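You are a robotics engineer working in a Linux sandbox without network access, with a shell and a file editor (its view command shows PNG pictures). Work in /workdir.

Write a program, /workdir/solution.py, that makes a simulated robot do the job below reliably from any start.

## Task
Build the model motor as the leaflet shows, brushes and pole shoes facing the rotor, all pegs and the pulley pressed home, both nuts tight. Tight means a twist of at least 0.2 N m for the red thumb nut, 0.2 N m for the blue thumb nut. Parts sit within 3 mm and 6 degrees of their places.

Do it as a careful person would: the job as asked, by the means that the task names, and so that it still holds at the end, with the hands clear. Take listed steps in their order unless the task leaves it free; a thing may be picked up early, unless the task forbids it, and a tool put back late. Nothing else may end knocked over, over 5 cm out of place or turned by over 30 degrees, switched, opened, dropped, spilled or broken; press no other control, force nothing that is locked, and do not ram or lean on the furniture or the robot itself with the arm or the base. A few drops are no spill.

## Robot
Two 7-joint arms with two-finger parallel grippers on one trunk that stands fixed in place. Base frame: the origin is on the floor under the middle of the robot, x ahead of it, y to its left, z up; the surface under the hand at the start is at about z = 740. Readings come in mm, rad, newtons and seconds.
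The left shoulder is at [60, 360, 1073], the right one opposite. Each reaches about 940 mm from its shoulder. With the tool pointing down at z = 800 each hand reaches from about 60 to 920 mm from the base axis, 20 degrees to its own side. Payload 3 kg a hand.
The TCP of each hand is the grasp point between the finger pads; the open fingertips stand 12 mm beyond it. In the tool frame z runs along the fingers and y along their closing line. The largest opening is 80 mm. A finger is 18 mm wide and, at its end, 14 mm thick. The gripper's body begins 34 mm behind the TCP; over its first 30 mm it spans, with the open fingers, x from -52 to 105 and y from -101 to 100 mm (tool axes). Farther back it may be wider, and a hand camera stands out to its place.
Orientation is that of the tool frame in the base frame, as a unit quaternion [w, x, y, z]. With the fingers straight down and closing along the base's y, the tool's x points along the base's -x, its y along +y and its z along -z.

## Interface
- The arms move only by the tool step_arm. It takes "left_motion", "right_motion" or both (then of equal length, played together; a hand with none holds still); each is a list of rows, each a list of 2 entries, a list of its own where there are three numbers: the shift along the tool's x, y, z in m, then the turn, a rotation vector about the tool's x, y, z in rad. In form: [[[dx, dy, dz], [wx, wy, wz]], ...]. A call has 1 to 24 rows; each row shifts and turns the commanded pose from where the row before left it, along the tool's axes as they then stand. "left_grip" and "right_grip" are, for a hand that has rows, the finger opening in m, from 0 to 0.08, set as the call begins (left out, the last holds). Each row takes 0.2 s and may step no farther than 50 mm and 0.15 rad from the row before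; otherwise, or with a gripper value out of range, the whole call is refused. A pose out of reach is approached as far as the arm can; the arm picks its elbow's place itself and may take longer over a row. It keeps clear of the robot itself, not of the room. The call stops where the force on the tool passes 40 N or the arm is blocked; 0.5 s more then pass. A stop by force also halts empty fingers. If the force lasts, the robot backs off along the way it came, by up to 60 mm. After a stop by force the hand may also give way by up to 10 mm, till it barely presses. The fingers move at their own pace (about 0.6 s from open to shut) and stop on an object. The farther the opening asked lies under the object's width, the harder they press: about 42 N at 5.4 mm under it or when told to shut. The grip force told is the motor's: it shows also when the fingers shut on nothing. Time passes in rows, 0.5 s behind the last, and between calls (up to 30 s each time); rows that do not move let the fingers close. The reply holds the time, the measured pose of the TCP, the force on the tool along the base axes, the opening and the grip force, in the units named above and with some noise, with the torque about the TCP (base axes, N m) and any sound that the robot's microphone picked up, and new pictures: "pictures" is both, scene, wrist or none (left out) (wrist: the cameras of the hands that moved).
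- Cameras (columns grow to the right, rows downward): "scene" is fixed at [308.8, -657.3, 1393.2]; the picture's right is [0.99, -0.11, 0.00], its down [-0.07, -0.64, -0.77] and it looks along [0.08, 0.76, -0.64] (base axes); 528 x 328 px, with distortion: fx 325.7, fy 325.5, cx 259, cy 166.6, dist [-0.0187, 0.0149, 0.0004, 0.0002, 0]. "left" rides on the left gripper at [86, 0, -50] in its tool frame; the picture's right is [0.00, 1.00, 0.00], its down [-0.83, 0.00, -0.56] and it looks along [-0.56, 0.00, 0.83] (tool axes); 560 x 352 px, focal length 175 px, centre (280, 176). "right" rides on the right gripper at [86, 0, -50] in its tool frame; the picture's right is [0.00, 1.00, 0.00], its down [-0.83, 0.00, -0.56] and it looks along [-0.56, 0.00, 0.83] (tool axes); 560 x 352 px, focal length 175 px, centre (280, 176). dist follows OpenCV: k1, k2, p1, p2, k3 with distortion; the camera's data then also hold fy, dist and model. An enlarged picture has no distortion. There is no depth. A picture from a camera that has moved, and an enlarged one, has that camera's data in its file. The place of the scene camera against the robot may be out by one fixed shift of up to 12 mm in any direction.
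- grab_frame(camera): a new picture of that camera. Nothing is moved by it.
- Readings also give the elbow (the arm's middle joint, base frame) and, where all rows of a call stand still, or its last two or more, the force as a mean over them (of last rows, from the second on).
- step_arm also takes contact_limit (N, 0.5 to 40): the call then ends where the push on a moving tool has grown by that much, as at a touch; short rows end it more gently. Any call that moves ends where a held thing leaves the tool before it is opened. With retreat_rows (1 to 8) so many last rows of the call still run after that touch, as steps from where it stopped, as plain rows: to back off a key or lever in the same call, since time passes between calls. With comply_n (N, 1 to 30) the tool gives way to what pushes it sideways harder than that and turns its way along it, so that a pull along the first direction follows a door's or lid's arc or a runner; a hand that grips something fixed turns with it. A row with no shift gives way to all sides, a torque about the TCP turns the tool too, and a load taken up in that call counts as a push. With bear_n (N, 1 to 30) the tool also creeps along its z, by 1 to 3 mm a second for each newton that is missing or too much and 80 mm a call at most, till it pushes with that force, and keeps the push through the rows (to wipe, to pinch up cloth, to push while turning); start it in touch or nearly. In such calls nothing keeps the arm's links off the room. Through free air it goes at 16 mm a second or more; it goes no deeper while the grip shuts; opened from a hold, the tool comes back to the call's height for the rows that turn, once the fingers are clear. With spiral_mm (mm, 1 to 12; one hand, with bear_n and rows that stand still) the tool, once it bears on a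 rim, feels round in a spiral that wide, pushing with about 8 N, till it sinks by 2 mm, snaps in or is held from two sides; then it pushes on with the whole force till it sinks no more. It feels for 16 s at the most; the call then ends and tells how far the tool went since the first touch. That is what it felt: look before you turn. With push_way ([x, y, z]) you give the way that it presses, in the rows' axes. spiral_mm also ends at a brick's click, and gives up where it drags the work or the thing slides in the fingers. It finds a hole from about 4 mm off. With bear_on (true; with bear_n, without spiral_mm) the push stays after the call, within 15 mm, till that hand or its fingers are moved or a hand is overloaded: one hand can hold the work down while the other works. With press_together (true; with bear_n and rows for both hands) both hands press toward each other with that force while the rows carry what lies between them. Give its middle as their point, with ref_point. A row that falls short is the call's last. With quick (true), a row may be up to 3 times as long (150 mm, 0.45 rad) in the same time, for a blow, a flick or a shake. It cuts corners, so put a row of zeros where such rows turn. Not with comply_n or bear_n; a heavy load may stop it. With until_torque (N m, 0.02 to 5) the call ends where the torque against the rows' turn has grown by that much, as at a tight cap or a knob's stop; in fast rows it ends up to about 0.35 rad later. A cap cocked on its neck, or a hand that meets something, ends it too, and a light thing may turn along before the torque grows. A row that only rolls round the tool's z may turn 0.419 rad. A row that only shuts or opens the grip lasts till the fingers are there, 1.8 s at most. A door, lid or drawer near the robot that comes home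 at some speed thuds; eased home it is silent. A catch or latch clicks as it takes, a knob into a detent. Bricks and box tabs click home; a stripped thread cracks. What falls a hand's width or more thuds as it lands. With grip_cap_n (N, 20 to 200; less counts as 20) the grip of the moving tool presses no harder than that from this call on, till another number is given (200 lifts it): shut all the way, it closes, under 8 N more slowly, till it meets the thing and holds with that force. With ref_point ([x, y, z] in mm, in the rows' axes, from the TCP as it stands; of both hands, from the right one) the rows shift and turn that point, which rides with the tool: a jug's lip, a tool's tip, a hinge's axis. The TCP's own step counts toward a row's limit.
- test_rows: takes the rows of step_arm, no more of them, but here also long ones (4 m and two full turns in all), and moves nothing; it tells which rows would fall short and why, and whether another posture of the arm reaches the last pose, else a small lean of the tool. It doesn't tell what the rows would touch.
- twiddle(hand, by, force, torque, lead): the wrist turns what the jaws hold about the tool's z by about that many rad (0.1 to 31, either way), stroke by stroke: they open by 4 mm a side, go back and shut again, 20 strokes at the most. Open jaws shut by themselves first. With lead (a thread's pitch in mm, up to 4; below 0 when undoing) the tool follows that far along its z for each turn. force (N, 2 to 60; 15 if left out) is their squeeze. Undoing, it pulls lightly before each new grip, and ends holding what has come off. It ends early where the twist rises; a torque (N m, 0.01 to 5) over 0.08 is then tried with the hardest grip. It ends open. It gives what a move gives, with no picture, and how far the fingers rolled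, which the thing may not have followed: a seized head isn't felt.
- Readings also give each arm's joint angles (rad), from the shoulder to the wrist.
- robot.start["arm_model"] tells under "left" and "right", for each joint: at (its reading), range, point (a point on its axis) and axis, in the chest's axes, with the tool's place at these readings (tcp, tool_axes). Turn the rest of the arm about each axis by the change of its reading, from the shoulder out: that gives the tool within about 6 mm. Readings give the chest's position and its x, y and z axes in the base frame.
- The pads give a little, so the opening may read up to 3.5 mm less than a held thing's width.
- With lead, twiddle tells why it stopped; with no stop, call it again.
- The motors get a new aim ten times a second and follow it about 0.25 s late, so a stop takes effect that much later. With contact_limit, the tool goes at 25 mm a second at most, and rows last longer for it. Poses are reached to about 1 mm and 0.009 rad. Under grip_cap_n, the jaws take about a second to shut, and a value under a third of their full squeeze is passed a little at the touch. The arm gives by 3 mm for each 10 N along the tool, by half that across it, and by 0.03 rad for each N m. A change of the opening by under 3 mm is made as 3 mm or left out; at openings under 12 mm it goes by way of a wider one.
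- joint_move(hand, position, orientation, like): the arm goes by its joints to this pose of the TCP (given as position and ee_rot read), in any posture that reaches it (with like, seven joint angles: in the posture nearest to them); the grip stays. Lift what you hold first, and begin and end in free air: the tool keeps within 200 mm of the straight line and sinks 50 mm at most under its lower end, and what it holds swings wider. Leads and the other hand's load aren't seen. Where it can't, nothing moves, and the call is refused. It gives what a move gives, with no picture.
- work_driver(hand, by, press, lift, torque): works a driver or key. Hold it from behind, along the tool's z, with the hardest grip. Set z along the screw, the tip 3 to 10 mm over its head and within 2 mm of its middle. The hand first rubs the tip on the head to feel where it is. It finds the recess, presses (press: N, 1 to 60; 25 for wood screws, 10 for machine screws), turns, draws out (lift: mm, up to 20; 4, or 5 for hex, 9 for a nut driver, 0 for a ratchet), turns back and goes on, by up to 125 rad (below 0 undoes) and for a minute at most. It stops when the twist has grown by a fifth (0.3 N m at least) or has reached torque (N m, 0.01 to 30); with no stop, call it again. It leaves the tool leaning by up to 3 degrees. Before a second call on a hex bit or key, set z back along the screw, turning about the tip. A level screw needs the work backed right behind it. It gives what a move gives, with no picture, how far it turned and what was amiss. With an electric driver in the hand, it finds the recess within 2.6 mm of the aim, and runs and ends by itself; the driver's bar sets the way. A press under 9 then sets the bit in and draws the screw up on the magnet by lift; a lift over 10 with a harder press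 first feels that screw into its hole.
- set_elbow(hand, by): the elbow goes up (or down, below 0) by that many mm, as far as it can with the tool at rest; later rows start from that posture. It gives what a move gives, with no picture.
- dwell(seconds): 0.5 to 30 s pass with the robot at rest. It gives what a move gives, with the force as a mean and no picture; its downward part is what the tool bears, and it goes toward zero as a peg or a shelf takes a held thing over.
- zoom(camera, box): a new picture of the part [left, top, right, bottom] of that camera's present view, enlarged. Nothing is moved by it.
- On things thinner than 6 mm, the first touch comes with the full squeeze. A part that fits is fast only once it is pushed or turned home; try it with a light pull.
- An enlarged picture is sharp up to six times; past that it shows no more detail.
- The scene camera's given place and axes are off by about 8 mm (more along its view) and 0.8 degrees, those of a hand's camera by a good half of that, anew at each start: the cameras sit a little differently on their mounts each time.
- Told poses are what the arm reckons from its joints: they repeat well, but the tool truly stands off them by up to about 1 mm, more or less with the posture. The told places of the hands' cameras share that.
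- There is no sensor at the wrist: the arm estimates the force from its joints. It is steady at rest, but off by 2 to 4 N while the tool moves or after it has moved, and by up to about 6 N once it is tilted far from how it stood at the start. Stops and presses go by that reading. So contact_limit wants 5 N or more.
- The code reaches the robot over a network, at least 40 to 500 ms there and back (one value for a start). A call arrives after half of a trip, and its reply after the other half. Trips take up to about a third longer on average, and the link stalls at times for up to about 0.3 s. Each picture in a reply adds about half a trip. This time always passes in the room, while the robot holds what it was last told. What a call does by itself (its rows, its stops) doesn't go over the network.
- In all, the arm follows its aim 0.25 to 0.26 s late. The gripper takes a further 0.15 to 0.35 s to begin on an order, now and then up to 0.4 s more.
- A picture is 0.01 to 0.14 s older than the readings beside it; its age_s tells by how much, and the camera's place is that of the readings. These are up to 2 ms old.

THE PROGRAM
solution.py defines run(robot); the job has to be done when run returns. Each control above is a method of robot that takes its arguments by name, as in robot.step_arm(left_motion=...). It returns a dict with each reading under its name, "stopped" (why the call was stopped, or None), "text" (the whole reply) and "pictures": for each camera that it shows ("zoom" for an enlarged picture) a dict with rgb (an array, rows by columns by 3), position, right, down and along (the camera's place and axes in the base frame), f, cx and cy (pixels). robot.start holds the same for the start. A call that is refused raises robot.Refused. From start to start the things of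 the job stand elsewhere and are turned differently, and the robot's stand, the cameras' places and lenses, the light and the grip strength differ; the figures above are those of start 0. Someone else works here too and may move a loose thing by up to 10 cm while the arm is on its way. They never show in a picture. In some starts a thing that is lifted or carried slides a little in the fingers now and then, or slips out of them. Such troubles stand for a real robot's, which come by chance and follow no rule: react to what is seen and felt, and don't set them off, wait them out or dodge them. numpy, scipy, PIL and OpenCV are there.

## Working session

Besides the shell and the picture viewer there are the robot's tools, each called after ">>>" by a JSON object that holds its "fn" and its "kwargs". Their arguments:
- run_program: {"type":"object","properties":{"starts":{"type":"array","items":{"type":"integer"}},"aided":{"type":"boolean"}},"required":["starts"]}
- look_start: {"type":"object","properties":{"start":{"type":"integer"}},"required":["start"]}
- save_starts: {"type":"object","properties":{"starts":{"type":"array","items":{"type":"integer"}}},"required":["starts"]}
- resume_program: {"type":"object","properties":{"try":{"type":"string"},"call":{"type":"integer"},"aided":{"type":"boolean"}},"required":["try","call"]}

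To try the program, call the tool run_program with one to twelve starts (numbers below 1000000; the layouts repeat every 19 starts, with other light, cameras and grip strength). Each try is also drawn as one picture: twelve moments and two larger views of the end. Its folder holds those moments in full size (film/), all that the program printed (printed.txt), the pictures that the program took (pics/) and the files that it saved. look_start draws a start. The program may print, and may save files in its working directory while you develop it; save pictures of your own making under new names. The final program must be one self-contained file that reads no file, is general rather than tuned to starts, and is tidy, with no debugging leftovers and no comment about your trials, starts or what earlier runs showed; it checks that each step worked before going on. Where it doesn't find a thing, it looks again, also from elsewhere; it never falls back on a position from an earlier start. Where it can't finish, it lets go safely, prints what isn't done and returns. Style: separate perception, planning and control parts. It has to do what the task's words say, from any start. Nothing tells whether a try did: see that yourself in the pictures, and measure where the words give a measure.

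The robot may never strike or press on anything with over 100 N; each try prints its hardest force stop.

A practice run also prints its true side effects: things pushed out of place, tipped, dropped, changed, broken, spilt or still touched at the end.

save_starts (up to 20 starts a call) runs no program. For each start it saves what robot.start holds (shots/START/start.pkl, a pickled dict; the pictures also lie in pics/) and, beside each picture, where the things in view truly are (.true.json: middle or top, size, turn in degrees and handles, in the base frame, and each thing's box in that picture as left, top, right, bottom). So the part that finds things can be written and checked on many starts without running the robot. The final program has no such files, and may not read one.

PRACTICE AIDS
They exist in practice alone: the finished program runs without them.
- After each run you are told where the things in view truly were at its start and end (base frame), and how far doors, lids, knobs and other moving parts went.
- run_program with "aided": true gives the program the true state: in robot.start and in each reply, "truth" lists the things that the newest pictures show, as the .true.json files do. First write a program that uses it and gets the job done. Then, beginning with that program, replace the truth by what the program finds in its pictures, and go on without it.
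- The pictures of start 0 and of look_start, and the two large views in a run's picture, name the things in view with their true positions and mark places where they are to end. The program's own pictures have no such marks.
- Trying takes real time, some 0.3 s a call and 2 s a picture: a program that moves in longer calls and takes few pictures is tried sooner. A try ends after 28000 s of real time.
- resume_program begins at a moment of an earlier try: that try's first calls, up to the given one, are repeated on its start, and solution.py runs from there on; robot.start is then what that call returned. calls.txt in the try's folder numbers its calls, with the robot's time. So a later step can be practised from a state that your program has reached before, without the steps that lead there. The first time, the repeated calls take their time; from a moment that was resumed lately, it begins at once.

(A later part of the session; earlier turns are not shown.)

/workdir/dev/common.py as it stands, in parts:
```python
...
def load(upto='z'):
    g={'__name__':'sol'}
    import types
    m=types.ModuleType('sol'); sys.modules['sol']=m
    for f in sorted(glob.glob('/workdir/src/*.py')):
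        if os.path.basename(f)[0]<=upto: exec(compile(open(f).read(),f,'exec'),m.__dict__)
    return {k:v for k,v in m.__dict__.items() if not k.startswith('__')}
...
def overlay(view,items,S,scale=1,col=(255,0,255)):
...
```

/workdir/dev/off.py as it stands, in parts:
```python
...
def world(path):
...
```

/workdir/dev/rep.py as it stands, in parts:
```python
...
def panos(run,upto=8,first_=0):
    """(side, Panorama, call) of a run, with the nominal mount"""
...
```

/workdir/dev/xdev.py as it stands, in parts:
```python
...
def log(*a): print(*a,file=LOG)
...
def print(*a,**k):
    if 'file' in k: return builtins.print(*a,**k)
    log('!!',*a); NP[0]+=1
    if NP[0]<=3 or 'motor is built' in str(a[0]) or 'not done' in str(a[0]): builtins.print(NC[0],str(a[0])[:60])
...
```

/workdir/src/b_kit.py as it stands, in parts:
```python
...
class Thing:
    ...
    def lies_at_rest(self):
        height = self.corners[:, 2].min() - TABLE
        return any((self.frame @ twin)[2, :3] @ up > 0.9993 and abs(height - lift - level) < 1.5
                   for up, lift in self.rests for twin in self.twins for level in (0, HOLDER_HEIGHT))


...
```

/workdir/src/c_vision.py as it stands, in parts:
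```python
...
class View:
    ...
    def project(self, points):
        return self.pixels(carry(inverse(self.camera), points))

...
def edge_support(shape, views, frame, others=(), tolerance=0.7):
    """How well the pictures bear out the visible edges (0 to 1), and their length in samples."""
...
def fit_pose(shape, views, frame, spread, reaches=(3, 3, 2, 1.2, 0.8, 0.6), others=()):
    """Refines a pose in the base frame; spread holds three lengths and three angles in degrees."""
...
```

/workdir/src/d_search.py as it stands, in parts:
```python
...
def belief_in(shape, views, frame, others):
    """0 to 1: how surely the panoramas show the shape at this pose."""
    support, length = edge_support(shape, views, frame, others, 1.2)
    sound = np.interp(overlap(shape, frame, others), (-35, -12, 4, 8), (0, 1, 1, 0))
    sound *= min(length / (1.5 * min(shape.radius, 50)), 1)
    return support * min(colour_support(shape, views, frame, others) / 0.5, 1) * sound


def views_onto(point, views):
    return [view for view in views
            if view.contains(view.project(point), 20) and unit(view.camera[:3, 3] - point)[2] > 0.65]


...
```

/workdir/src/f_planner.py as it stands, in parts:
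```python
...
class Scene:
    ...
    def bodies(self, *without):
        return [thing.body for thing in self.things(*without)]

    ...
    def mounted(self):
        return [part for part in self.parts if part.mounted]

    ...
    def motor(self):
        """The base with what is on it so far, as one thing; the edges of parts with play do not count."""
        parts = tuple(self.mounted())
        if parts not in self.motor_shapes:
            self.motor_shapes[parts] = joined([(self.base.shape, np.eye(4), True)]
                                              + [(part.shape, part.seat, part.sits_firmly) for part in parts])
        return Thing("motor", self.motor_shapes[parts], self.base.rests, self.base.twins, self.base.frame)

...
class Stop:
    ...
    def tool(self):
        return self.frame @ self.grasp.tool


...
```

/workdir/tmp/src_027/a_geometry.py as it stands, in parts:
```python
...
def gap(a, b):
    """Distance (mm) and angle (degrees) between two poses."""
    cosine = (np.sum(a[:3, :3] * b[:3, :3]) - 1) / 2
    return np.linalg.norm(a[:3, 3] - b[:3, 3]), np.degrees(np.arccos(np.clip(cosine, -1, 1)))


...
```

```bash
cd /workdir; cut -c1-900 runs/033_start40/log.txt
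```

```text
now [ 0.17  0.13  0.01  2.65 -0.49  0.37  0.99] [[ -0.94  -0.35   0.06 474.7 ]
 [ -0.33   0.93   0.16 281.1 ]
 [ -0.11   0.13  -0.99 837.9 ]
 [  0.     0.     0.     1.  ]]
  handover black cap 1s ['l w47.5 tcp[ 9. -0.  2.] tilt60 str0.0 at[450. 130. 909.]', 'r w13.5 tcp[-0. -0. 18.] tilt60 str0.0 at[450. 111. 909.]']
goal [ 0.26  0.08 -0.01  2.59  1.53  1.   -2.59] [[  0.     1.     0.   450.16]
 [  0.5   -0.    -0.87 129.58]
 [ -0.87   0.    -0.5  908.7 ]
 [  0.     0.     0.     1.  ]]
way (0, array([[  0.  ,   1.  ,   0.  , 450.16],
       [  0.5 ,  -0.  ,  -0.87, 129.58],
       [ -0.87,   0.  ,  -0.5 , 908.7 ],
       [  0.  ,   0.  ,   0.  ,   1.  ]]), array([ 0.26,  0.08, -0.01,  2.59,  1.53,  1.  , -2.59]))
legs [array([ 0.26,  0.08, -0.01,  2.59,  1.53,  1.  , -2.59])]
TEST {'stopped': None, 'text': 'every row is in reach', 'every row is in reach': ''}
279 joint_move REFUSED it found no way there; nothing moved
ref 1 [ 0.26  0.08 -0.01  2.59  1.53  1.   -2.59] [450.16 129.57 908.71]
280 joint_move REFUSED it found no way there; nothing moved
ref 0.9 [ 0.25  0.08 -0.01  2.6   1.33  0.93 -2.23] [435.96 151.92 887.98]
281 joint_move REFUSED it found no way there; nothing moved
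ref 0.75 [ 0.24  0.09 -0.    2.6   1.02  0.84 -1.69] [424.14 189.24 863.81]
 282 465.6 join l  [428.7 246.7 841.9] F [ 0.3 -0.4  1.5] w 47.0 
ok 0.5 [ 0.22  0.11  0.    2.62  0.52  0.69 -0.8 ] [ 0.23  0.1  -0.01  2.62  0.52  0.69 -0.79]
 283 468.9 join l  [450.9 129.4 909. ] F [ 1.4 -2.1  2.2] w 47.0 
ok2 [ 0.18  0.08  0.07  2.59  1.53  0.99 -2.59]
 284 469.9 step l  [450.6 129.5 908.7] F [ 1.3 -2.2  2.2] w 47.0 
glided (np.float64(0.4431717289711917), np.float64(0.2502887450298873)) [ 0.18  0.08  0.07  2.59  1.53  0.99 -2.58] 48.0
right_grip_force: 0.1
right_joint angles: [-0.623, -0.124, 0.002, 2.381, -0.005, 0.885, -0.618]
right_elbow: [95.0, -385.0, 1397.0]
left joints allow a turn about the tool's z of: [1.047, -4.538]
chest position: [0.2, -0.2, 1073.0]
chest axes: [[1.0, 0.0, 0.0], [0.0, 1.0, 0.0], [0.0, 0.0, 1.0]]
== end 284 1.72647533
```

```bash
cd /workdir; W=330 dev/lg 032_start38 "== 13" "== 14" | tail -22; for s in 32 35 36 37 38 39 41; do echo $s $(grep "twist\|twid" runs/032_start$s/log.txt | awk '/twid/{printf "T "} /^  twist/{printf "%s ",$2}') "| seats" $(grep "  seat" runs/032_start$s/log.txt | sed 's/.*proud=\([^ ]*\).*/\1/'); done; grep -h "passed its limit" runs/032_*/log.txt | cut -c1-200
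```

```text
 755 1344.0 step l left_grip=0.0 [464.9  41.9 872.3] F [1.2 2.  0.7] w 25.1 
 756 1345.0 step l  [464.9  41.9 872.3] F [ 1.1  0.6 -0.3] w 25.1 
 757 1346.1 step l  [465.   41.9 872.3] F [-0.1  0.9  0.8] w 25.1 
 758 1347.0 step l  [464.9  41.9 872.3] F [0.7 1.3 1. ] w 25.1 
  twist -0.07 [-0.15 -0.05 -0.24]
 759 1409.3 twid l by=31 force=15 torque=0.35 lead=0.01 [465.1  42.3 871.4] F [-0.1  0.8  0.9] w 40.4  fingers rolled: 15.533 strokes: 6
 760 1410.4 step l contact_limi=7.0 [465.   42.1 872.5] F [-0.1  0.8  0.6] w 40.4 
 761 1411.8 step l left_grip=0.0 [465.   42.  872.5] F [0.4 0.8 0.6] w 25.1 
 762 1412.8 step l  [465.   42.  872.5] F [0.8 0.1 1. ] w 25.1 
 763 1413.8 step l  [465.   41.9 872.5] F [0.9 1.1 0.2] w 25.1 
 764 1414.8 step l  [465.   41.9 872.5] F [0.7 0.4 0.8] w 25.1 
  twist -0.04 [ 0.12 -0.24 -0.09]
 765 1464.0 twid l by=31 force=15 torque=0.35 lead=0.01 [466.8  41.7 873. ] F [ 0.8  1.7 -0.2] w 39.6 the twist at the wrist rose to the torque asked for fingers rolled: 6.562 strokes: 5
 766 1465.2 step l contact_limi=7.0 [465.5  42.2 871.9] F [ 0.5  2.2 -0.1] w 39.6 
 767 1466.6 step l left_grip=0.0 [465.9  41.9 872.2] F [2.4 1.  0.5] w 24.4 
 768 1467.6 step l  [466.   41.8 872.2] F [ 0.4 -0.6 -0.2] w 24.4 
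 769 1468.6 step l  [465.8  41.8 872.2] F [ 3.1 -0.5 -0.8] w 24.4 
 770 1469.6 step l  [466.   41.8 872.2] F [ 0.6  0.7 -0.2] w 24.4 
  twist 0.34 [-0.06  0.07  0.29]
 771 1471.0 step l left_grip=0.034 [464.8  41.4 872.1] F [0.5 1.4 0.8] w 34.5 
 772 1472.8 step l  [465.5  42.3 911.7] F [1.4 1.  0.3] w 34.5 
  seat 774 proud=0.64 sup 0.79 base [ 0.1  0.4 -0.2][-0. -0. -0.] felt [ 1.6 -1.7  1. ]
32 T 0.09 T -0.08 T 0.39 | seats -0.24 0.51 0.01 0.18 0.09 -1.66 -0.5 -0.12 -0.07 0.28 0.44 0.66 -0.51 0.87
35 T 0.09 T -0.07 T 0.33 T -0.03 T 0.03 T 0.39 | seats 0.37 0.24 0.05 0.03 0.12 -0.2 -0.37 -0.51 0.76 -0.19 0.5 -0.81 -1.04 1.14 0.41
36 T 0.14 T -0.07 T 0.49 T -0.01 T 0.14 T 0.42 | seats -0.38 -0.42 -0.29 0.02 0.15 None -0.42 0.85 -0.7 -1.07 0.1 0.32 -0.14 -1.08 -0.42 None 0.41
37 T 0.04 T 0.08 T 0.3 T -0.04 T 0.07 T 0.35 | seats -0.19 -0.09 -0.28 1.04 0.43 -1.23 -0.65 0.0 0.13 -0.94 0.47 0.2 -0.82 0.45 0.59
38 T -0.07 T -0.04 T 0.34 T 0.01 T 0.13 T 0.49 | seats -0.07 0.89 0.4 0.1 0.07 0.16 -0.5 -0.49 1.18 -0.86 0.78 0.16 0.55 0.64 0.77
39 T -0.09 T -0.23 T 0.39 T -0.08 T -0.02 T 0.27 | seats -0.25 0.54 -0.21 0.27 0.16 -0.75 0.88 -0.13 0.33 -0.47 -0.02 -0.21 -0.07 -0.38 -1.46
41 T 0.03 T -0.06 T 0.51 T 0.04 T 0.14 T 0.21 T 0.14 T 0.22 T 0.5 | seats -0.27 0.02 0.27 0.15 0.1 -0.57 -0.37 -0.87 -0.23 -0.48 -0.08 1.0 -0.47 0.46 None -1.05 -0.66
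 273 440.2 step l  [500.2 -22.1 814. ] F [-1.   0.   1.8] w 47.4 row 1: the force on the tool passed its limit at 42 N heard: snap
 436 707.5 join r  [ 371.9 -258.6  757.7] F [ 0.4 -0.9 -2.4] w 25.7 stopped: the force on the tool passed its limit at 40 N
 170 284.1 step l  [600.4 -27.3 796.7] F [0.6 1.9 1.1] w 48.0 row 3: the force on the tool passed its limit at 40 N heard: snap
 473 735.6 step l  [564.9 -59.7 794.7] F [-0.3  0.   3.8] w 14.0 row 3: the force on the tool passed its limit at 40 N heard: snap
 495 824.6 step l  [ 467.9 -111.7  813. ] F [-0.2 -0.7  1. ] w 12.9 row 3: the force on the tool passed its limit at 40 N heard: snap
 285 397.6 step l  [499.5 126.3 815.4] F [-3.4  0.1  0.6] w 48.1 row 3: the force on the tool passed its limit at 42 N
 286 399.2 step l  [499.8 126.5 815.1] F [-1.2 -2.3 -0.8] w 48.1 row 5: the force on the tool passed its limit at 46 N
 287 400.6 step l  [500.3 126.8 814.4] F [-2.9  0.6  1.6] w 48.1 row 4: the force on the tool passed its limit at 50 N heard: snap
 246 422.3 step r  [500.4  -6.7 796.2] F [0.5 0.2 2. ] w 48.0 row 3: the force on the tool passed its limit at 40 N heard: snap
```

```bash
cd /workdir; for s in 32 35 36 37 38 39 41; do echo "-- $s"; grep "twist\|twid" runs/032_start$s/log.txt | sed 's/by=31 force=15 torque=0.35//; s/F \[[^]]*\]//; s/the twist at the wrist rose to the torque asked for/ROSE/' | cut -c1-170 | awk '/^  twist/{print "   => "$2; next}{printf "%s",$0}' | tr -s ' '; done
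```

```text
-- 32
 742 1171.8 twid l lead=1.0 [415.4 -59.1 873.3] w 38.8 fingers rolled: 20.595 strokes: 7 => 0.09
 748 1239.2 twid l lead=0.01 [416.3 -58.2 868.6] w 38.8 fingers rolled: 15.533 strokes: 6 => -0.08
 754 1267.1 twid l lead=0.01 [416.5 -58.5 870.5] w 38.8 ROSE fingers rolled: 1.484 strokes: 3 => 0.39
-- 35
 757 1245.3 twid l lead=1.0 [ 566.9 -106.5 872.6] w 39.8 fingers rolled: 20.246 strokes: 7 => 0.09
 763 1312.8 twid l lead=0.01 [ 566.7 -106.1 869.5] w 39.0 fingers rolled: 15.533 strokes: 6 => -0.07
 769 1381.1 twid l lead=0.01 [ 568.1 -106.8 872.4] w 38.6 ROSE fingers rolled: 9.879 strokes: 6 => 0.33
 805 1490.4 twid r lead=1.0 [ 633.7 -106.9 875.3] w 39.4 fingers rolled: 17.628 strokes: 7 => -0.03
 811 1558.8 twid r lead=0.01 [ 633.5 -107. 869.4] w 40.2 fingers rolled: 15.533 strokes: 6 => 0.03
 817 1601.0 twid r lead=0.01 [ 632.8 -106. 871.1] w 39.8 ROSE fingers rolled: 4.817 strokes: 4 => 0.39
-- 36
 788 1365.2 twid l lead=1.0 [ 468.1 -158.4 873.6] w 39.5 fingers rolled: 17.279 strokes: 7 => 0.14
 794 1434.0 twid l lead=0.01 [ 467.3 -157.8 869.4] w 39.5 fingers rolled: 15.533 strokes: 6 => -0.07
 800 1476.8 twid l lead=0.01 [ 467.2 -158. 870.9] w 39.5 ROSE fingers rolled: 5.585 strokes: 4 => 0.49
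 836 1589.9 twid r lead=1.0 [ 533.6 -157.8 873.9] w 40.2 fingers rolled: 17.104 strokes: 6 => -0.01
 842 1658.3 twid r lead=0.01 [ 532.7 -157.1 871.1] w 39.9 fingers rolled: 15.533 strokes: 6 => 0.14
 848 1707.0 twid r lead=0.01 [ 533.4 -157.8 870.7] w 38.5 ROSE fingers rolled: 4.8 strokes: 5 => 0.42
-- 37
 732 1080.8 twid l lead=1.0 [466.6 42. 872.8] w 39.5 fingers rolled: 20.42 strokes: 7 => 0.04
 738 1147.3 twid l lead=0.01 [466.9 41.8 869.5] w 39.5 fingers rolled: 15.533 strokes: 6 => 0.08
 744 1201.3 twid l lead=0.01 [466.8 42. 872.8] w 40.0 ROSE fingers rolled: 7.086 strokes: 5 => 0.3
 779 1307.8 twid r lead=1.0 [533.5 42. 872.2] w 39.0 fingers rolled: 20.42 strokes: 7 => -0.04
 785 1374.8 twid r lead=0.01 [533.2 41.8 869. ] w 39.0 fingers rolled: 15.533 strokes: 6 => 0.07
 791 1437.3 twid r lead=0.01 [533.4 41.7 868.8] w 38.7 ROSE fingers rolled: 7.941 strokes: 6 => 0.35
-- 38
 753 1341.6 twid l lead=1.0 [465. 41.9 873.9] w 39.4 fingers rolled: 20.42 strokes: 7 => -0.07
 759 1409.3 twid l lead=0.01 [465.1 42.3 871.4] w 40.4 fingers rolled: 15.533 strokes: 6 => -0.04
 765 1464.0 twid l lead=0.01 [466.8 41.7 873. ] w 39.6 ROSE fingers rolled: 6.562 strokes: 5 => 0.34
 800 1576.5 twid r lead=1.0 [533.6 43. 874.5] w 39.4 fingers rolled: 17.279 strokes: 7 => 0.01
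 806 1644.7 twid r lead=0.01 [533. 42.9 869.9] w 39.4 fingers rolled: 15.533 strokes: 6 => 0.13
 812 1723.0 twid r lead=0.01 [533. 42.9 872.1] w 39.8 ROSE fingers rolled: 11.275 strokes: 7 => 0.49
-- 39
 761 1385.0 twid l lead=1.0 [467.3 41.1 874.4] w 38.8 fingers rolled: 16.581 strokes: 6 => -0.09
 767 1455.1 twid l lead=0.01 [467.3 41.1 870.6] w 38.9 fingers rolled: 16.232 strokes: 6 => -0.23
 773 1505.4 twid l lead=0.01 [466.9 41.2 870.3] w 38.6 ROSE fingers rolled: 4.817 strokes: 5 => 0.39
 808 1624.0 twid r lead=1.0 [533.2 42.2 874.6] w 39.3 fingers rolled: 17.279 strokes: 7 => -0.08
 814 1694.1 twid r lead=0.01 [532.5 42.7 871.8] w 39.8 fingers rolled: 15.533 strokes: 6 => -0.02
 820 1737.5 twid r lead=0.01 [532.1 42.2 872.7] w 38.8 ROSE fingers rolled: 5.445 strokes: 4 => 0.27
-- 41
 745 1285.0 twid l lead=1.0 [467.2 -7.7 870.2] w 39.8 fingers rolled: 20.42 strokes: 7 => 0.03
 751 1353.8 twid l lead=0.01 [468. -7.6 868.9] w 38.8 fingers rolled: 15.533 strokes: 6 => -0.06
 757 1386.6 twid l lead=0.01 [467.9 -7.1 871. ] w 38.8 ROSE fingers rolled: 2.496 strokes: 3 => 0.51
 794 1507.1 twid r lead=1.0 [532.3 -8.6 874.8] w 38.8 fingers rolled: 17.453 strokes: 7 => 0.04
 800 1575.8 twid r lead=0.01 [531.9 -9.1 869.1] w 38.8 fingers rolled: 15.533 strokes: 6 => 0.14
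 806 1618.7 twid r lead=0.01 [532.8 -8.5 870.6] w 38.8 ROSE fingers rolled: 5.533 strokes: 4 => 0.21
 812 1695.7 twid r lead=0.01 [533.9 -10.6 872.6] w 39.4 fingers rolled: 16.057 strokes: 6 => 0.14
 818 1760.9 twid r lead=0.01 [533.4 -9.8 871.9] w 39.4 fingers rolled: 12.392 strokes: 5 => 0.22
 927 1922.7 twid r lead=1.0 [533.1 -7.3 868.1] w 39.4 ROSE fingers rolled: 0.384 strokes: 2 => 0.5
```

```bash
cd /workdir; W=210 dev/lg 032_start41 "^ 805 " | grep -v "join\|  find" | sed 's/by=31 force=15 torque=0.35//' | head -75
```

```text
 805 1581.8 step r  [532.1  -7.5 871.3] F [ 2.7 -0.9 -0.3] w 24.5 
  twist 0.14 [0.1  0.3  0.14]
 806 1618.7 twid r  lead=0.01 [532.8  -8.5 870.6] F [-0.4 -0.9 -2.6] w 38.8 the twist at the wrist rose to the torque asked for fingers rolled: 5.533 strokes: 4
 807 1619.9 step r contact_limi=7.0 [530.8  -8.3 871.3] F [ 0.3  0.2 -2.4] w 38.8 
 808 1621.3 step r right_grip=0.0 [532.1  -6.8 871.4] F [ 3.3  1.1 -0.7] w 24.5 
 809 1622.3 step r  [532.1  -6.9 871.4] F [ 7.2  1.4 -1.5] w 24.5 
 810 1623.4 step r  [532.2  -6.9 871.4] F [ 4.4  1.6 -1. ] w 24.5 
 811 1624.4 step r  [532.3  -6.9 871.4] F [5.6 1.7 0.2] w 24.5 
  twist 0.21 [0.12 0.08 0.39]
 812 1695.7 twid r  lead=0.01 [533.9 -10.6 872.6] F [-2.  -1.2 -1.4] w 39.4  fingers rolled: 16.057 strokes: 6
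 813 1697.3 step r contact_limi=7.0 [530.6  -7.4 870.8] F [-1.9 -1.4  1.1] w 39.4 
 814 1698.7 step r right_grip=0.0 [532.9  -7.8 871. ] F [ 5.4 -0.2  0.7] w 25.2 
 815 1699.7 step r  [533.   -7.9 871. ] F [ 5.4 -0.4  0.6] w 24.8 
 816 1700.8 step r  [532.9  -8.  871. ] F [ 5.6 -0.5  0. ] w 24.8 
 817 1701.8 step r  [533.   -7.7 871.1] F [ 5.7 -1.7 -0.7] w 24.8 
  twist 0.14 [0.02 0.28 0.43]
 818 1760.9 twid r  lead=0.01 [533.4  -9.8 871.9] F [-1.8  2.  -0.1] w 39.4  fingers rolled: 12.392 strokes: 5
 819 1762.3 step r contact_limi=7.0 [529.8  -7.4 871. ] F [ 0.2 -0.9 -0.9] w 39.4 
 820 1763.7 step r right_grip=0.0 [532.8  -7.7 871.1] F [7.8 2.6 0.6] w 24.8 
 821 1764.7 step r  [532.7  -7.7 871.2] F [6.6 0.6 0.2] w 25.2 
 822 1765.8 step r  [532.7  -7.8 871.2] F [5.3 0.  0.8] w 25.2 
 823 1766.8 step r  [532.7  -7.9 871.3] F [ 8.3 -0.2 -0.2] w 25.2 
  twist 0.22 [0.16 0.18 0.39]
 824 1769.3 step r right_grip=0.034 [532.8  -7.8 871.3] F [-1.7 -1.3 -0.4] w 34.0 
 825 1771.2 step r  [530.2  -7.6 911.8] F [-1.6  0.  -0.4] w 34.0 
  seat 827 proud=None sup 0.70 base [ 0.3  0.2 -0.2][-0.   0.  -0.2] felt [0.4 1.6 1.1]
  seat 916 proud=-1.05 sup 0.78 base [ 0.3 -0.2 -0.1][-0.1 -0.   0.2] felt [ 0.1 -0.3  0.2]
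  regripping blue nut 0s r w25.5 tcp[-0. -0. 12.] tilt0 str0.0 at[533.  -9. 867.]
 918 1892.8 step r right_grip=0.034 [533.   -8.9 952.4] F [-3.3  0.5 -1.7] w 34.0 
  look 920 True sup 0.76/90 [ 0.6 -0.  -0.8][ 1.   1.8 -0.1]
 921 1896.1 step r  [535.1  -9.1 905.8] F [-1.  -0.2  1.2] w 34.0 
  look 923 True sup 0.75/88 [-0.   0.   0.2][ 0.2 -0.3 -0. ]
 924 1900.6 step r contact_limi=7.0 [533.7  -8.5 867. ] F [-0.9 -1.6  0.7] w 34.0 
 925 1902.3 step r right_grip=0.0 [534.   -9.2 866.9] F [-1.5  0.1  0.9] w 25.2 
 926 1903.7 step r bear_n=5 push_way=[-0.023, -0.012, 1.0] [534.1  -9.2 866.9] F [-2.7 -0.9  4.9] w 25.2 
 927 1922.7 twid r  lead=1.0 [533.1  -7.3 868.1] F [-2.  -0.9  0.1] w 39.4 the twist at the wrist rose to the torque asked for fingers rolled: 0.384 strokes: 2
 928 1923.9 step r contact_limi=7.0 [533.4  -8.6 869.4] F [-2.5  0.4 -0.7] w 39.4 
 929 1925.3 step r right_grip=0.0 [533.3  -8.7 869.3] F [-2.6  0.  -0.9] w 24.5 
 930 1926.4 step r  [533.3  -8.7 869.2] F [-1.7 -0.9 -1.3] w 24.5 
 931 1927.5 step r  [533.3  -8.7 869.2] F [-2.8 -2.2 -1.1] w 24.8 
 932 1928.5 step r  [533.3  -8.7 869.2] F [-1.3 -1.6 -0.2] w 24.8 
  twist 0.5 [0.22 0.34 0.72]
 933 1930.0 step r right_grip=0.034 [533.4  -8.7 869.3] F [-0.8 -0.9 -0.4] w 34.7 
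 934 1931.8 step r  [535.7  -8.3 908.8] F [-1.9 -1.2 -1.3] w 34.7 
  seat 936 proud=-0.66 sup 0.71 base [-0.   0.1  0. ][0. 0. 0.] felt [-0.  -0.2  0.6]
!! the motor is built
== end 937 154.788716294
```

```bash
cd /workdir; grep -A14 "proud=None" runs/032_start36/log.txt runs/032_start41/log.txt -h | grep -v "^ [0-9]* [0-9.]* \(join\|step\)" | cut -c1-170; grep -A60 "proud=None" runs/032_start41/log.txt | grep find; cd dev; python3 - <<'E'
from common import *
import glob,re
fs=[]
for s in (36,41):
    for l in open(f'/workdir/runs/032_start{s}/log.txt'):
        m=re.match(r'  seat (\d+) proud=None',l)
        if m: fs.append(f'/workdir/runs/032_start{s}/v{int(m[1]):04d}_seat.jpg')
print(fs); ims=[np.array(Image.open(f)) for f in fs]; print(ims[0].shape)
Image.fromarray(np.hstack(ims)).save('/workdir/tmp/a.png')
E
```

```text
  seat 429 proud=None sup 0.24 base [-1.9  0.3  0.1][-0.   0.   0.2] felt [-3.4  0.6  0.4]
  seat 449 proud=-0.42 sup 0.36 base [-0.4 -0.2 -0.7][ 0.1 -0.   0. ] felt [-0.7  1.4 -1.6]
== 6 yellow brush holder call 449
  picking yellow brush holder 2s r w25.5 tcp[ 7.  0. 20.] tilt0 str0.2 at[ 618. -148.  754.]
  look 453 True sup 0.86/177 [-0.1  0.3  0.2][ 0.2 -0.1 -0.1]
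  look 456 True sup 0.86/170 [0.2 0.1 0.5][ 0.  -0.2 -0. ]
--
  seat 857 proud=None sup 0.10 base [-0.1 -0.3 -0.4][ 0.   0.  -0.1] felt [0.1 0.3 1.3]
  find motor 0.19 (array([ 500., -135.,  805.]), array([-0., -0.,  1.]))
  find motor 0.19 (array([ 500., -135.,  805.]), array([-0., -0.,  1.]))
--
  seat 827 proud=None sup 0.70 base [ 0.3  0.2 -0.2][-0.   0.  -0.2] felt [0.4 1.6 1.1]
  find motor 0.18 (array([501.,  15., 805.]), array([0., 0., 1.]))
  find motor 0.17 (array([501.,  15., 805.]), array([0., 0., 1.]))
  find motor 0.18 (array([501.,  15., 805.]), array([0., 0., 1.]))
  find motor 0.17 (array([501.,  15., 805.]), array([0., 0., 1.]))
  find motor 0.59 (array([500.,   1., 805.]), array([-0.,  0.,  1.]))
['/workdir/runs/032_start36/v0429_seat.jpg', '/workdir/runs/032_start36/v0857_seat.jpg', '/workdir/runs/032_start41/v0827_seat.jpg']
(352, 560, 3)
```

View /workdir/tmp/a.png

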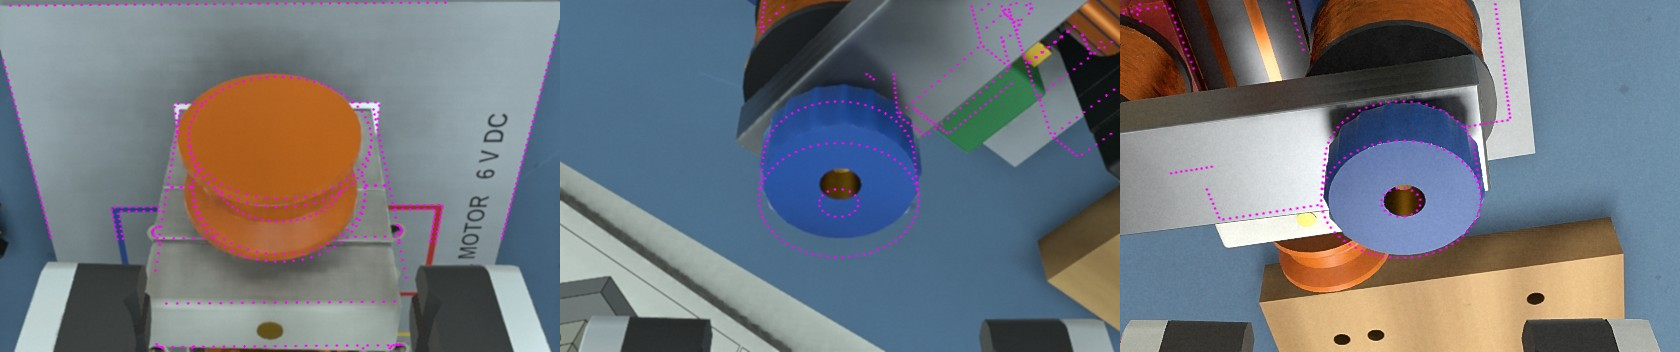

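```bash
cd /workdir/dev; cat rep.py common.py; sed -n 1,140p ../src/c_vision.py
```

```text
from off import *
def pic(run,n):
    fs=sorted([f for f in glob.glob(f'/workdir/runs/{run}/pics/*.json') if '/000_' not in f],key=lambda f:int(f.split('/')[-1].split('_')[0]))
    ns=[int(l.split()[0]) for l in open(f'/workdir/runs/{run}/calls.txt') if 'zoom' in l or 'grab_frame' in l]
    f=fs[ns.index(n)]; m=json.load(open(f)); m['rgb']=np.array(Image.open(f[:-4]+'png').convert('RGB')); m['kind']=f.split('_')[-1][:-5]; return m
def tool_of(m):
    return pose(m['position'],Rotation.from_matrix(np.column_stack([m['right'],m['down'],m['along']])).as_matrix())@inverse(NOMINAL_MOUNT)
def panos(run,upto=8,first_=0):
    """(side, Panorama, call) of a run, with the nominal mount"""
    out=[]; L=[l.split() for l in open(f'/workdir/runs/{run}/calls.txt')]
    for l in L:
        if 'grab_frame' in l and int(l[0])>=first_ and len(out)<upto:
            n=int(l[0]); w=pic(run,n); P=[pic(run,n+k) for k in(1,2,3,4)]; T=[]; size=np.array(w['rgb'].shape[1::-1],float)
            for p,c in zip(P,((0.5,0),(1.5,0),(0.5,1),(1.5,1))):
                (a,b),(c_,d)=np.rint(np.array([c,np.add(c,1)])*size/3).astype(int)
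                T.append(np.clip(p['rgb']*(w['rgb'][b:d,a:c_].mean()/p['rgb'].mean()),0,255).astype(np.uint8))
            whole={**P[0],'rgb':np.vstack([np.hstack(T[:2]),np.hstack(T[2:])])}; t=tool_of(P[0])
            out.append((w['kind'],Panorama(whole,white_of(w['rgb']),t,NOMINAL_MOUNT,[(hand_shape(80,False),t)]),n))
    return out
def views(run):
    st=pickle.load(open(f'/workdir/runs/{run}/ck_s.pkl','rb')); P=panos(run)
    for s,v,_ in P: v.camera=v.tool@st['arms'][s][0]
    return [v for _,v,_ in P]
import sys, pickle, glob, os, json, time
import numpy as np, cv2
from PIL import Image
np.set_printoptions(precision=2,suppress=True,linewidth=200)
def load(upto='z'):
    g={'__name__':'sol'}
    import types
    m=types.ModuleType('sol'); sys.modules['sol']=m
    for f in sorted(glob.glob('/workdir/src/*.py')):
        if os.path.basename(f)[0]<=upto: exec(compile(open(f).read(),f,'exec'),m.__dict__)
    return {k:v for k,v in m.__dict__.items() if not k.startswith('__')}
def tile(ims,nc,out):
    w=max(i.shape[1] for i in ims);h=max(i.shape[0] for i in ims)
    M=np.zeros((h*((len(ims)+nc-1)//nc),w*nc,3),np.uint8)
    for i,im in enumerate(ims): M[(i//nc)*h:(i//nc)*h+im.shape[0],(i%nc)*w:(i%nc)*w+im.shape[1]]=im if im.ndim==3 else im[...,None]
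    Image.fromarray(M).save(out)
def overlay(view,items,S,scale=1,col=(255,0,255)):
    im=cv2.resize(view.rgb,None,fx=scale,fy=scale,interpolation=cv2.INTER_CUBIC).copy()
    for shape,frame in items:
        idx=shape.edges_seen_from(S['carry'](S['inverse'](frame),view.camera[:3,3]))
        P=S['carry'](frame,shape.edge_points[idx]); P=P[view.shows(P)]
        for u,v in (view.project(P)+.5)*scale-.5:
            cv2.circle(im,(int(round(u*16)),int(round(v*16))),int(8*scale),col,-1,cv2.LINE_AA,4)
    return im


# ======================================================================================
# Perception: pictures, and fitting shapes to them
# ======================================================================================

NOMINAL_MOUNT = frame_from((86, 0, -50), (-0.827, 0, -0.5623), (-0.5623, 0, 0.827))
FINE = np.float32(127)  # Maps of pictures are kept as whole numbers, in so many steps to the unit.


def sample(image, pixels):
    """Bilinear look-up of an image at an array of (column, row)."""
    grid = pixels.astype(np.float32).reshape(len(pixels), -1, 2)
    values = cv2.remap(image, grid, None, cv2.INTER_LINEAR, borderMode=cv2.BORDER_REPLICATE)
    return values.reshape(pixels.shape[:-1] + image.shape[2:])


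class View:
    """One undistorted picture of a hand camera, with what may stand in its way."""

    def __init__(self, picture, tool, mount, hiders=()):
        self.rgb = picture["rgb"]
        self.focal = picture["f"]
        self.centre = np.array([picture["cx"], picture["cy"]]) - 0.5
        self.size = np.array(self.rgb.shape[1::-1])
        self.tool = tool
        self.camera = tool @ mount
        self.hiders = list(hiders)
        smooth = self.smoothed()
        self.slopes = [np.int16(np.rint(cv2.Sobel(smooth, -1, *order, scale=FINE / 8))) for order in ((1, 0), (0, 1))]
        self.grain = max(float(np.median(np.linalg.norm(self.slopes[0][::2, ::2], axis=2))) / FINE, 0.35)

    def smoothed(self):
        return cv2.GaussianBlur(self.rgb.astype(np.float32), (0, 0), 1.0)

    def pixels(self, in_camera):
        return in_camera[..., :2] / np.maximum(in_camera[..., 2:], 1.0) * self.focal + self.centre

    def project(self, points):
        return self.pixels(carry(inverse(self.camera), points))

    def rays(self, pixels):
        flat = (np.asarray(pixels, float) - self.centre) / self.focal
        return np.concatenate([flat, np.ones_like(flat[..., :1])], axis=-1) @ self.camera[:3, :3].T

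    def on_level(self, pixels, height):
        rays, eye = self.rays(pixels), self.camera[:3, 3]
        return eye + rays * (height - eye[2]) / np.minimum(rays[..., 2:], -1e-3)

    def contains(self, pixels, margin=2):
        return np.all((pixels >= margin) & (pixels <= self.size - 1 - margin), axis=-1)

    def shows(self, points, others=()):
        """Which points are in the picture and not behind a known thing."""
        free = self.contains(self.project(points))
        eye = self.camera[:3, 3]
        for shape, frame in [*self.hiders, *others]:
            towards, to_middle = unit(points - eye), carry(frame, shape.middle) - eye
            near = free & (np.linalg.norm(np.cross(towards, to_middle), axis=1) < shape.radius)
            if near.any():
                back = inverse(frame)
                free[near] = ~shape.blocks(carry(back, points[near]), carry(back, eye))
        return free

    def strength(self, contrast):
        """0 to 1: how surely a colour slope is an edge and not grain or shading."""
        return contrast ** 2 / (contrast ** 2 + (1.5 + 3 * self.grain) ** 2)


@dataclass
class Matches:
    """Points of a shape's edges, and the lines in a picture on which they were found."""
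    points: np.ndarray
    normals: np.ndarray
    targets: np.ndarray
    strengths: np.ndarray
    weights: np.ndarray
    scales: np.ndarray
    groups: np.ndarray

    def misfit(self, view, in_camera):
        """Distance of each point from its line, in mm at the thing."""
        return (np.sum(view.pixels(carry(in_camera, self.points)) * self.normals, axis=1) - self.targets) * self.scales


def match_edges(shape, view, in_camera, reach, others=()):
    """Looks across each visible edge, up to reach mm to either side, for the likeliest slope."""
    index = shape.edges_seen_from(inverse(in_camera)[:3, 3])
    index = index[view.shows(carry(view.camera @ in_camera, shape.edge_points[index]), others)]
    if len(index) < 5:
        return None
    points = shape.edge_points[index]
    seen = carry(in_camera, points)
    pixels, scales = view.pixels(seen), seen[:, 2] / view.focal
    along = view.pixels(carry(in_camera, points + 0.1 * shape.edge_tangents[index])) - pixels
    weights = shape.edge_weights[index] * np.minimum(np.linalg.norm(along, axis=1) * scales / 0.1, 1.0)
    along = unit(along)
    normals = along[:, ::-1] * (1, -1)
    span = max(reach / np.median(scales), 2.0)
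    offsets = np.arange(-np.ceil(span) - 1, np.ceil(span) + 2)
    grid = pixels[:, None] + offsets[:, None] * normals[:, None]
    gx, gy = (sum(sample(slope, grid + k * along[:, None]) / FINE for k in (-1.5, 0, 1.5)) / 3 for slope in view.slopes)
    across = np.linalg.norm(gx * normals[:, :1, None] + gy * normals[:, 1:, None], axis=2)
    askew = np.linalg.norm(gx * along[:, :1, None] + gy * along[:, 1:, None], axis=2)
    before, middle, after = across[:, :-2], across[:, 1:-1], across[:, 2:]
    strengths = view.strength(np.maximum(across - askew, 0)[:, 1:-1]) * ((middle >= before) & (middle > after))
    best = np.argmax(strengths * middle ** 0.3 * np.exp(-(offsets[1:-1] / span) ** 2), axis=1)
    rows = np.arange(len(best))
    a, b, c = before[rows, best], middle[rows, best], after[rows, best]
    found = offsets[1:-1][best] + np.clip((a - c) / np.minimum(2 * (a - 2 * b + c), -1e-6), -0.5, 0.5)
    return Matches(points, normals, np.sum(pixels * normals, axis=1) + found, strengths[rows, best], weights, scales,
                   shape.edge_groups[index])


def align(shape, views, in_camera, spread, reaches, others=()):
    """Finds the parameters for which in_camera(parameters, view) lays the shape on its edges.

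    The parameters start at zero and are held to about +- spread; reaches narrows the search round by round.
    """
    spread = np.asarray(spread, float)
    values = np.zeros(len(spread))
    nudges = np.diag(spread * 1e-3)
    for reach in reaches:
        found = [(view, match_edges(shape, view, in_camera(values, view), reach, others)) for view in views]
        found = [(view, matches) for view, matches in found if matches is not None]
        if not found:
            break
        trust = np.concatenate([matches.strengths * matches.weights for _, matches in found])
        noise = np.concatenate([np.maximum(0.35 * reach, 0.7 * matches.scales) for _, matches in found])

        def misfits(parameters):
            return np.concatenate([matches.misfit(view, in_camera(parameters, view)) for view, matches in found])

        errors = misfits(values)
        jacobian = np.column_stack([(misfits(values + nudge) - errors) * 1e3 for nudge in nudges])
        step = np.zeros(len(spread))
        for _ in range(4):
            weights = trust / (1 + ((errors + jacobian @ step) / noise) ** 2) ** 2 / (2 * noise) ** 2
            normal = jacobian.T @ (weights[:, None] * jacobian) + np.eye(len(spread))
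            step = -np.linalg.solve(normal, jacobian.T @ (weights * errors) + values / spread)
```

```bash
cd /workdir/dev; sed -n 140,222p ../src/c_vision.py; cat > t.py <<'E'
from rep import *
for run,n in (('032_start36',857),('032_start41',827)):
    sc,pl=world(run+'/ck14'); st=pickle.load(open(f'/workdir/runs/{run}/ck14.pkl','rb')); P=panos(run,2,n)
    for s,v,_ in P: v.camera=v.tool@st['arms'][s][0]
    V=[v for _,v,_ in P]; m=sc.motor(); oth=sc.bodies(sc.base,*sc.mounted())
    seeing=views_onto(m.middle,V); print(len(seeing),m.lies_at_rest(),edge_support(m.shape,seeing,m.frame,oth,1.2))
    f=fit_pose(m.shape,seeing,m.frame,(2,2,.2,.2,.2,2),(3,2,1.2),oth); print(gap(f,m.frame),edge_support(m.shape,seeing,f,oth,1.2),belief_in(m.shape,seeing,f,oth))
v=V[0]; im=overlay(v,[m.body],S); u,w=v.project(m.middle).astype(int); Image.fromarray(cv2.resize(im[max(w-130,0):w+130,max(u-190,0):u+190],None,fx=2,fy=2)).save('/workdir/tmp/a.png')
E
python3 t.py
```

```text
            step = -np.linalg.solve(normal, jacobian.T @ (weights * errors) + values / spread)
        values = values + step * spread
    return values


def strict_mean(values, weights, groups):
    """A mean in which a small group that fails counts for more than its size."""
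    sizes = np.bincount(groups, weights)
    means = np.bincount(groups, weights * values) / np.maximum(sizes, 1e-9)
    return np.exp(np.sqrt(sizes) @ np.log(means + 0.1) / max(np.sqrt(sizes).sum(), 1e-9)) - 0.1


def edge_support(shape, views, frame, others=(), tolerance=0.7):
    """How well the pictures bear out the visible edges (0 to 1), and their length in samples."""
    borne, weights, groups = [np.zeros(1)], [np.full(1, 1e-3)], [np.zeros(1, int)]
    for view in views:
        in_camera = inverse(view.camera) @ frame
        matches = match_edges(shape, view, in_camera, 1.2 * tolerance, others)
        if matches is not None:
            close = np.exp(-(matches.misfit(view, in_camera) / np.maximum(tolerance, 1.5 * matches.scales)) ** 2)
            borne.append(matches.strengths * close)
            weights.append(matches.weights)
            groups.append(2 * matches.groups + (np.abs(matches.normals[:, 0]) > 0.707))
    weights = np.concatenate(weights)
    return strict_mean(np.concatenate(borne), weights, np.concatenate(groups)), weights.sum()


def about_middle(shape, frame, six):
    """The pose moved by a shift and a turn about the shape's middle, both along the outer axes."""
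    middle = carry(frame, shape.middle)
    return pose(middle + six[:3], rotation_of(six[3:])) @ pose(-middle) @ frame


def fit_pose(shape, views, frame, spread, reaches=(3, 3, 2, 1.2, 0.8, 0.6), others=()):
    """Refines a pose in the base frame; spread holds three lengths and three angles in degrees."""
    def in_camera(six, view):
        return inverse(view.camera) @ about_middle(shape, frame, six)

    spread = np.r_[spread[:3], np.radians(spread[3:])]
    return about_middle(shape, frame, align(shape, views, in_camera, spread, reaches, others))


def fit_in_jaws(shape, view, others, in_tool, pivot, play, start=(0, 0, 0)):
    """Refines the pose of a held shape in the tool's frame; gives (support, pose).

    The pads leave it free only to slide between them and to swivel about the pivot, by about
    play (mm, degrees). start is such a change to begin from: (along x, along z, degrees).
    """
    begin = pose(pivot) @ shift(start[0], 0, start[1]) @ turn("y", start[2])

    def changed(six):
        return begin @ twist(six) @ pose(-pivot) @ in_tool

    to_camera = inverse(view.camera) @ view.tool
    spread = [play[0], 0.3, play[0], *np.radians([0.3, play[1], 0.3])]
    reaches = (3, 2, 1.2, 0.8, 0.6) if play[0] > 1 else (1.5, 1, 0.8, 0.6)
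    found = changed(align(shape, [view], lambda six, _: to_camera @ changed(six), spread, reaches, others))
    return edge_support(shape, [view], view.tool @ found, others)[0], found


def fit_mount(shape, views, wide_views, frame, mount):
    """Fits a camera's mount together with the pose of a shape that lies flat; gives (support, mount, pose)."""
    def frame_at(values):
        return frame @ twist(np.r_[values[6:9], 0, 0, values[9]])

    def in_camera(values, view):
        return inverse(view.tool @ mount @ twist(values[:6])) @ frame_at(values)

    values = align(shape, views + wide_views, in_camera, [5, 5, 8, 0.01, 0.01, 0.01, 8, 8, 1, 0.02],
                   [12, 12, 8, 8, 5, 5, 3, 3, 2, 1, 0.8, 0.6, 0.6])
    supports = [edge_support(shape, [view], view.camera @ in_camera(values, view))[0] for view in views]
    return np.mean(supports), mount @ twist(values[:6]), frame_at(values)


def bore_is_as_thought(view, frame):
    """Whether the pulley's face in view is bored or plain as its pose says; the bore shows dark."""
    face = np.sign(carry(inverse(frame), view.camera[:3, 3])[0])
    around = np.array([twin[:3, 1] for twin in round_about("x")])
    middle, rim = (sample(view.smoothed(), view.project(carry(frame, 8 * face * X + np.vstack([r * around for r in radii]))))
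                   .sum(axis=-1) for radii in ((1, 2, 3), (8, 11)))
    return (middle.mean() < 0.75 * np.median(rim)) == (face < 0)
2 True (np.float64(0.3277713693901051), np.float64(2042.7151950147643))
(np.float64(0.6342871865794222), np.float64(13.53989981768343)) (np.float64(0.3625155932329466), np.float64(2046.0885985792686)) 0.3527476816952554
2 True (np.float64(0.43483791538654226), np.float64(2032.3814610240565))
(np.float64(0.6014496109527281), np.float64(15.234180952895759)) (np.float64(0.45869267857398366), np.float64(2078.497953611488)) 0.4415502600229841
```

View /workdir/tmp/a.png

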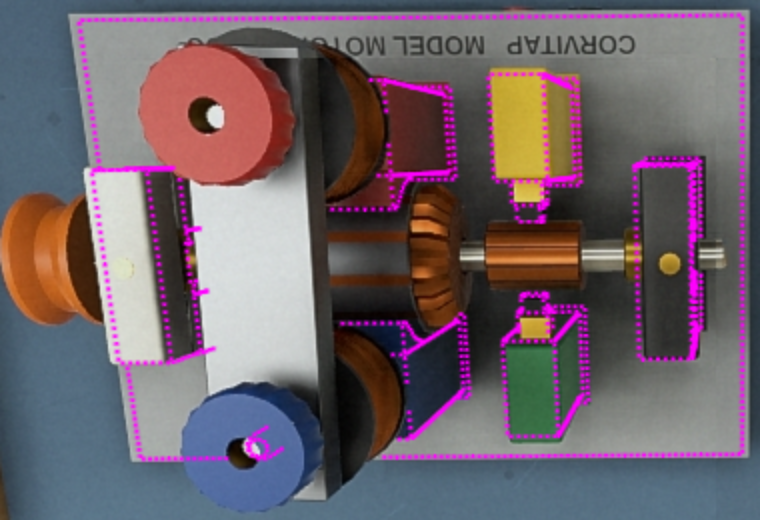

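```bash
cd /workdir; for s in 32 33 34 35 36 37 38 39 40 41; do echo $s $(awk '/^== [0-9]/{printf " %s:",$2} /heard: snap/{printf "S"} /spiral/{printf "@"} /heard: [^s]/{printf "!"}' runs/032_start$s/log.txt); done; grep -ho "heard: .*" runs/032_*/log.txt | sort | uniq -c; sed -n 1,110p src/a_geometry.py
```

```text
32 0:S 1:S 2: 3:S 4:@S 5:S@ 6:S 7:S 8:S 9:S 10: 11: 12: 13: 14:
33 0:S 1:S 2: 3:@S 4:S 5:@S 6:S 7:S 8:S 9:S 10: 11: 12:
34 0:S 1:S 2: 3:S 4:S 5:@S 6:S@ 7:S 8:S 9:S 10:
35 0:S 1:S 2: 3:S 4:S 5:@S 6:S 7:S 8:S 9:S 10: 11: 12: 13: 14:
36 0:S 1:S 2: 3:S 4:@S 5:@S 6:S 7:S 8:S 9:S 10: 11: 12: 13: 14:
37 0:S 1:S 2: 3:@S 4:@S 5:@S 6:S 7:S 8:S 9:S 10:@ 11: 12: 13: 14:
38 0:S 1:S 2:@ 3:S 4:S 5:@S 6:S 7:S 8:S 9:S 10: 11: 12: 13: 14:
39 0:S 1:S 2: 3:@S 4:S 5:@S 6:S 7:S 8:S 9:S 10: 11: 12: 13: 14:
40 0:S 1:S 2: 3:
41 0:S 1:S 2: 3:S 4:S 5:@S 6:S 7:S 8:S 9:S 10: 11: 12: 13: 14:
     83 heard: snap
"""Builds the model motor of the leaflet with two arms.

The file has five parts: geometry, the kit's shapes, perception, planning and control;
the job's steps follow at the end. Lengths are in mm, angles in rad unless named degrees.
Poses are 4 x 4 matrices; a_b or a "in" b means the pose of a in the frame of b.
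"""
import collections
import contextlib
import functools
import itertools
import operator
from dataclasses import dataclass, field

import cv2
import numpy as np
from scipy.spatial import ConvexHull, KDTree
from scipy.spatial.transform import Rotation

# ======================================================================================
# Geometry
# ======================================================================================

X, Y, Z = np.eye(3)
UP = Z
first = operator.itemgetter(0)


def pose(position=(0, 0, 0), rotation=None):
    out = np.eye(4)
    out[:3, 3] = position
    if rotation is not None:
        out[:3, :3] = rotation
    return out


def shift(x=0.0, y=0.0, z=0.0):
    return pose((x, y, z))


def rotation_of(vector):
    return cv2.Rodrigues(np.asarray(vector, float))[0]


def vector_of(rotation):
    return Rotation.from_matrix(rotation).as_rotvec()


def turn(axis, degrees):
    return pose(rotation=rotation_of(np.eye(3)["xyz".index(axis)] * np.radians(degrees)))


def twist(six):
    """The pose made of a shift (first three) and a rotation vector (last three)."""
    return pose(six[:3], rotation_of(six[3:]))


def inverse(frame):
    return pose(-frame[:3, :3].T @ frame[:3, 3], frame[:3, :3].T)


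def carry(frame, points):
    return np.asarray(points, float) @ frame[:3, :3].T + frame[:3, 3]


def unit(vectors):
    vectors = np.asarray(vectors, float)
    return vectors / np.maximum(np.linalg.norm(vectors, axis=-1, keepdims=True), 1e-12)


def frame_from(position, y_axis, z_axis):
    z_axis = unit(z_axis)
    x_axis = unit(np.cross(y_axis, z_axis))
    return pose(position, np.column_stack([x_axis, np.cross(z_axis, x_axis), z_axis]))


def upright(axis):
    """A turn that makes the axis point up."""
    return inverse(frame_from((0, 0, 0), Y if abs(axis[1]) < 0.9 else X, axis))


def gap(a, b):
    """Distance (mm) and angle (degrees) between two poses."""
    cosine = (np.sum(a[:3, :3] * b[:3, :3]) - 1) / 2
    return np.linalg.norm(a[:3, 3] - b[:3, 3]), np.degrees(np.arccos(np.clip(cosine, -1, 1)))


def between(a, b, share):
    swing = vector_of(a[:3, :3].T @ b[:3, :3])
    return pose(a[:3, 3] + share * (b[:3, 3] - a[:3, 3]), a[:3, :3] @ rotation_of(share * swing))


def heading(vector):
    return np.degrees(np.arctan2(vector[1], vector[0]))


def wrap(degrees):
    return (degrees + 180.0) % 360.0 - 180.0


class Solid:
    """A convex body of one colour, kept as corners, planes and edges."""

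    def __init__(self, corners, colour, outline=True):
        self.corners = np.asarray(corners, float)
        self.colour = colour
        self.outline = outline
        hull = ConvexHull(self.corners)
        self.planes, face = np.unique(np.round(hull.equations, 5) + 0.0, axis=0, return_inverse=True)
        self.triangles = self.corners[hull.simplices]
        self.triangle_normals = hull.equations[:, :3]
```

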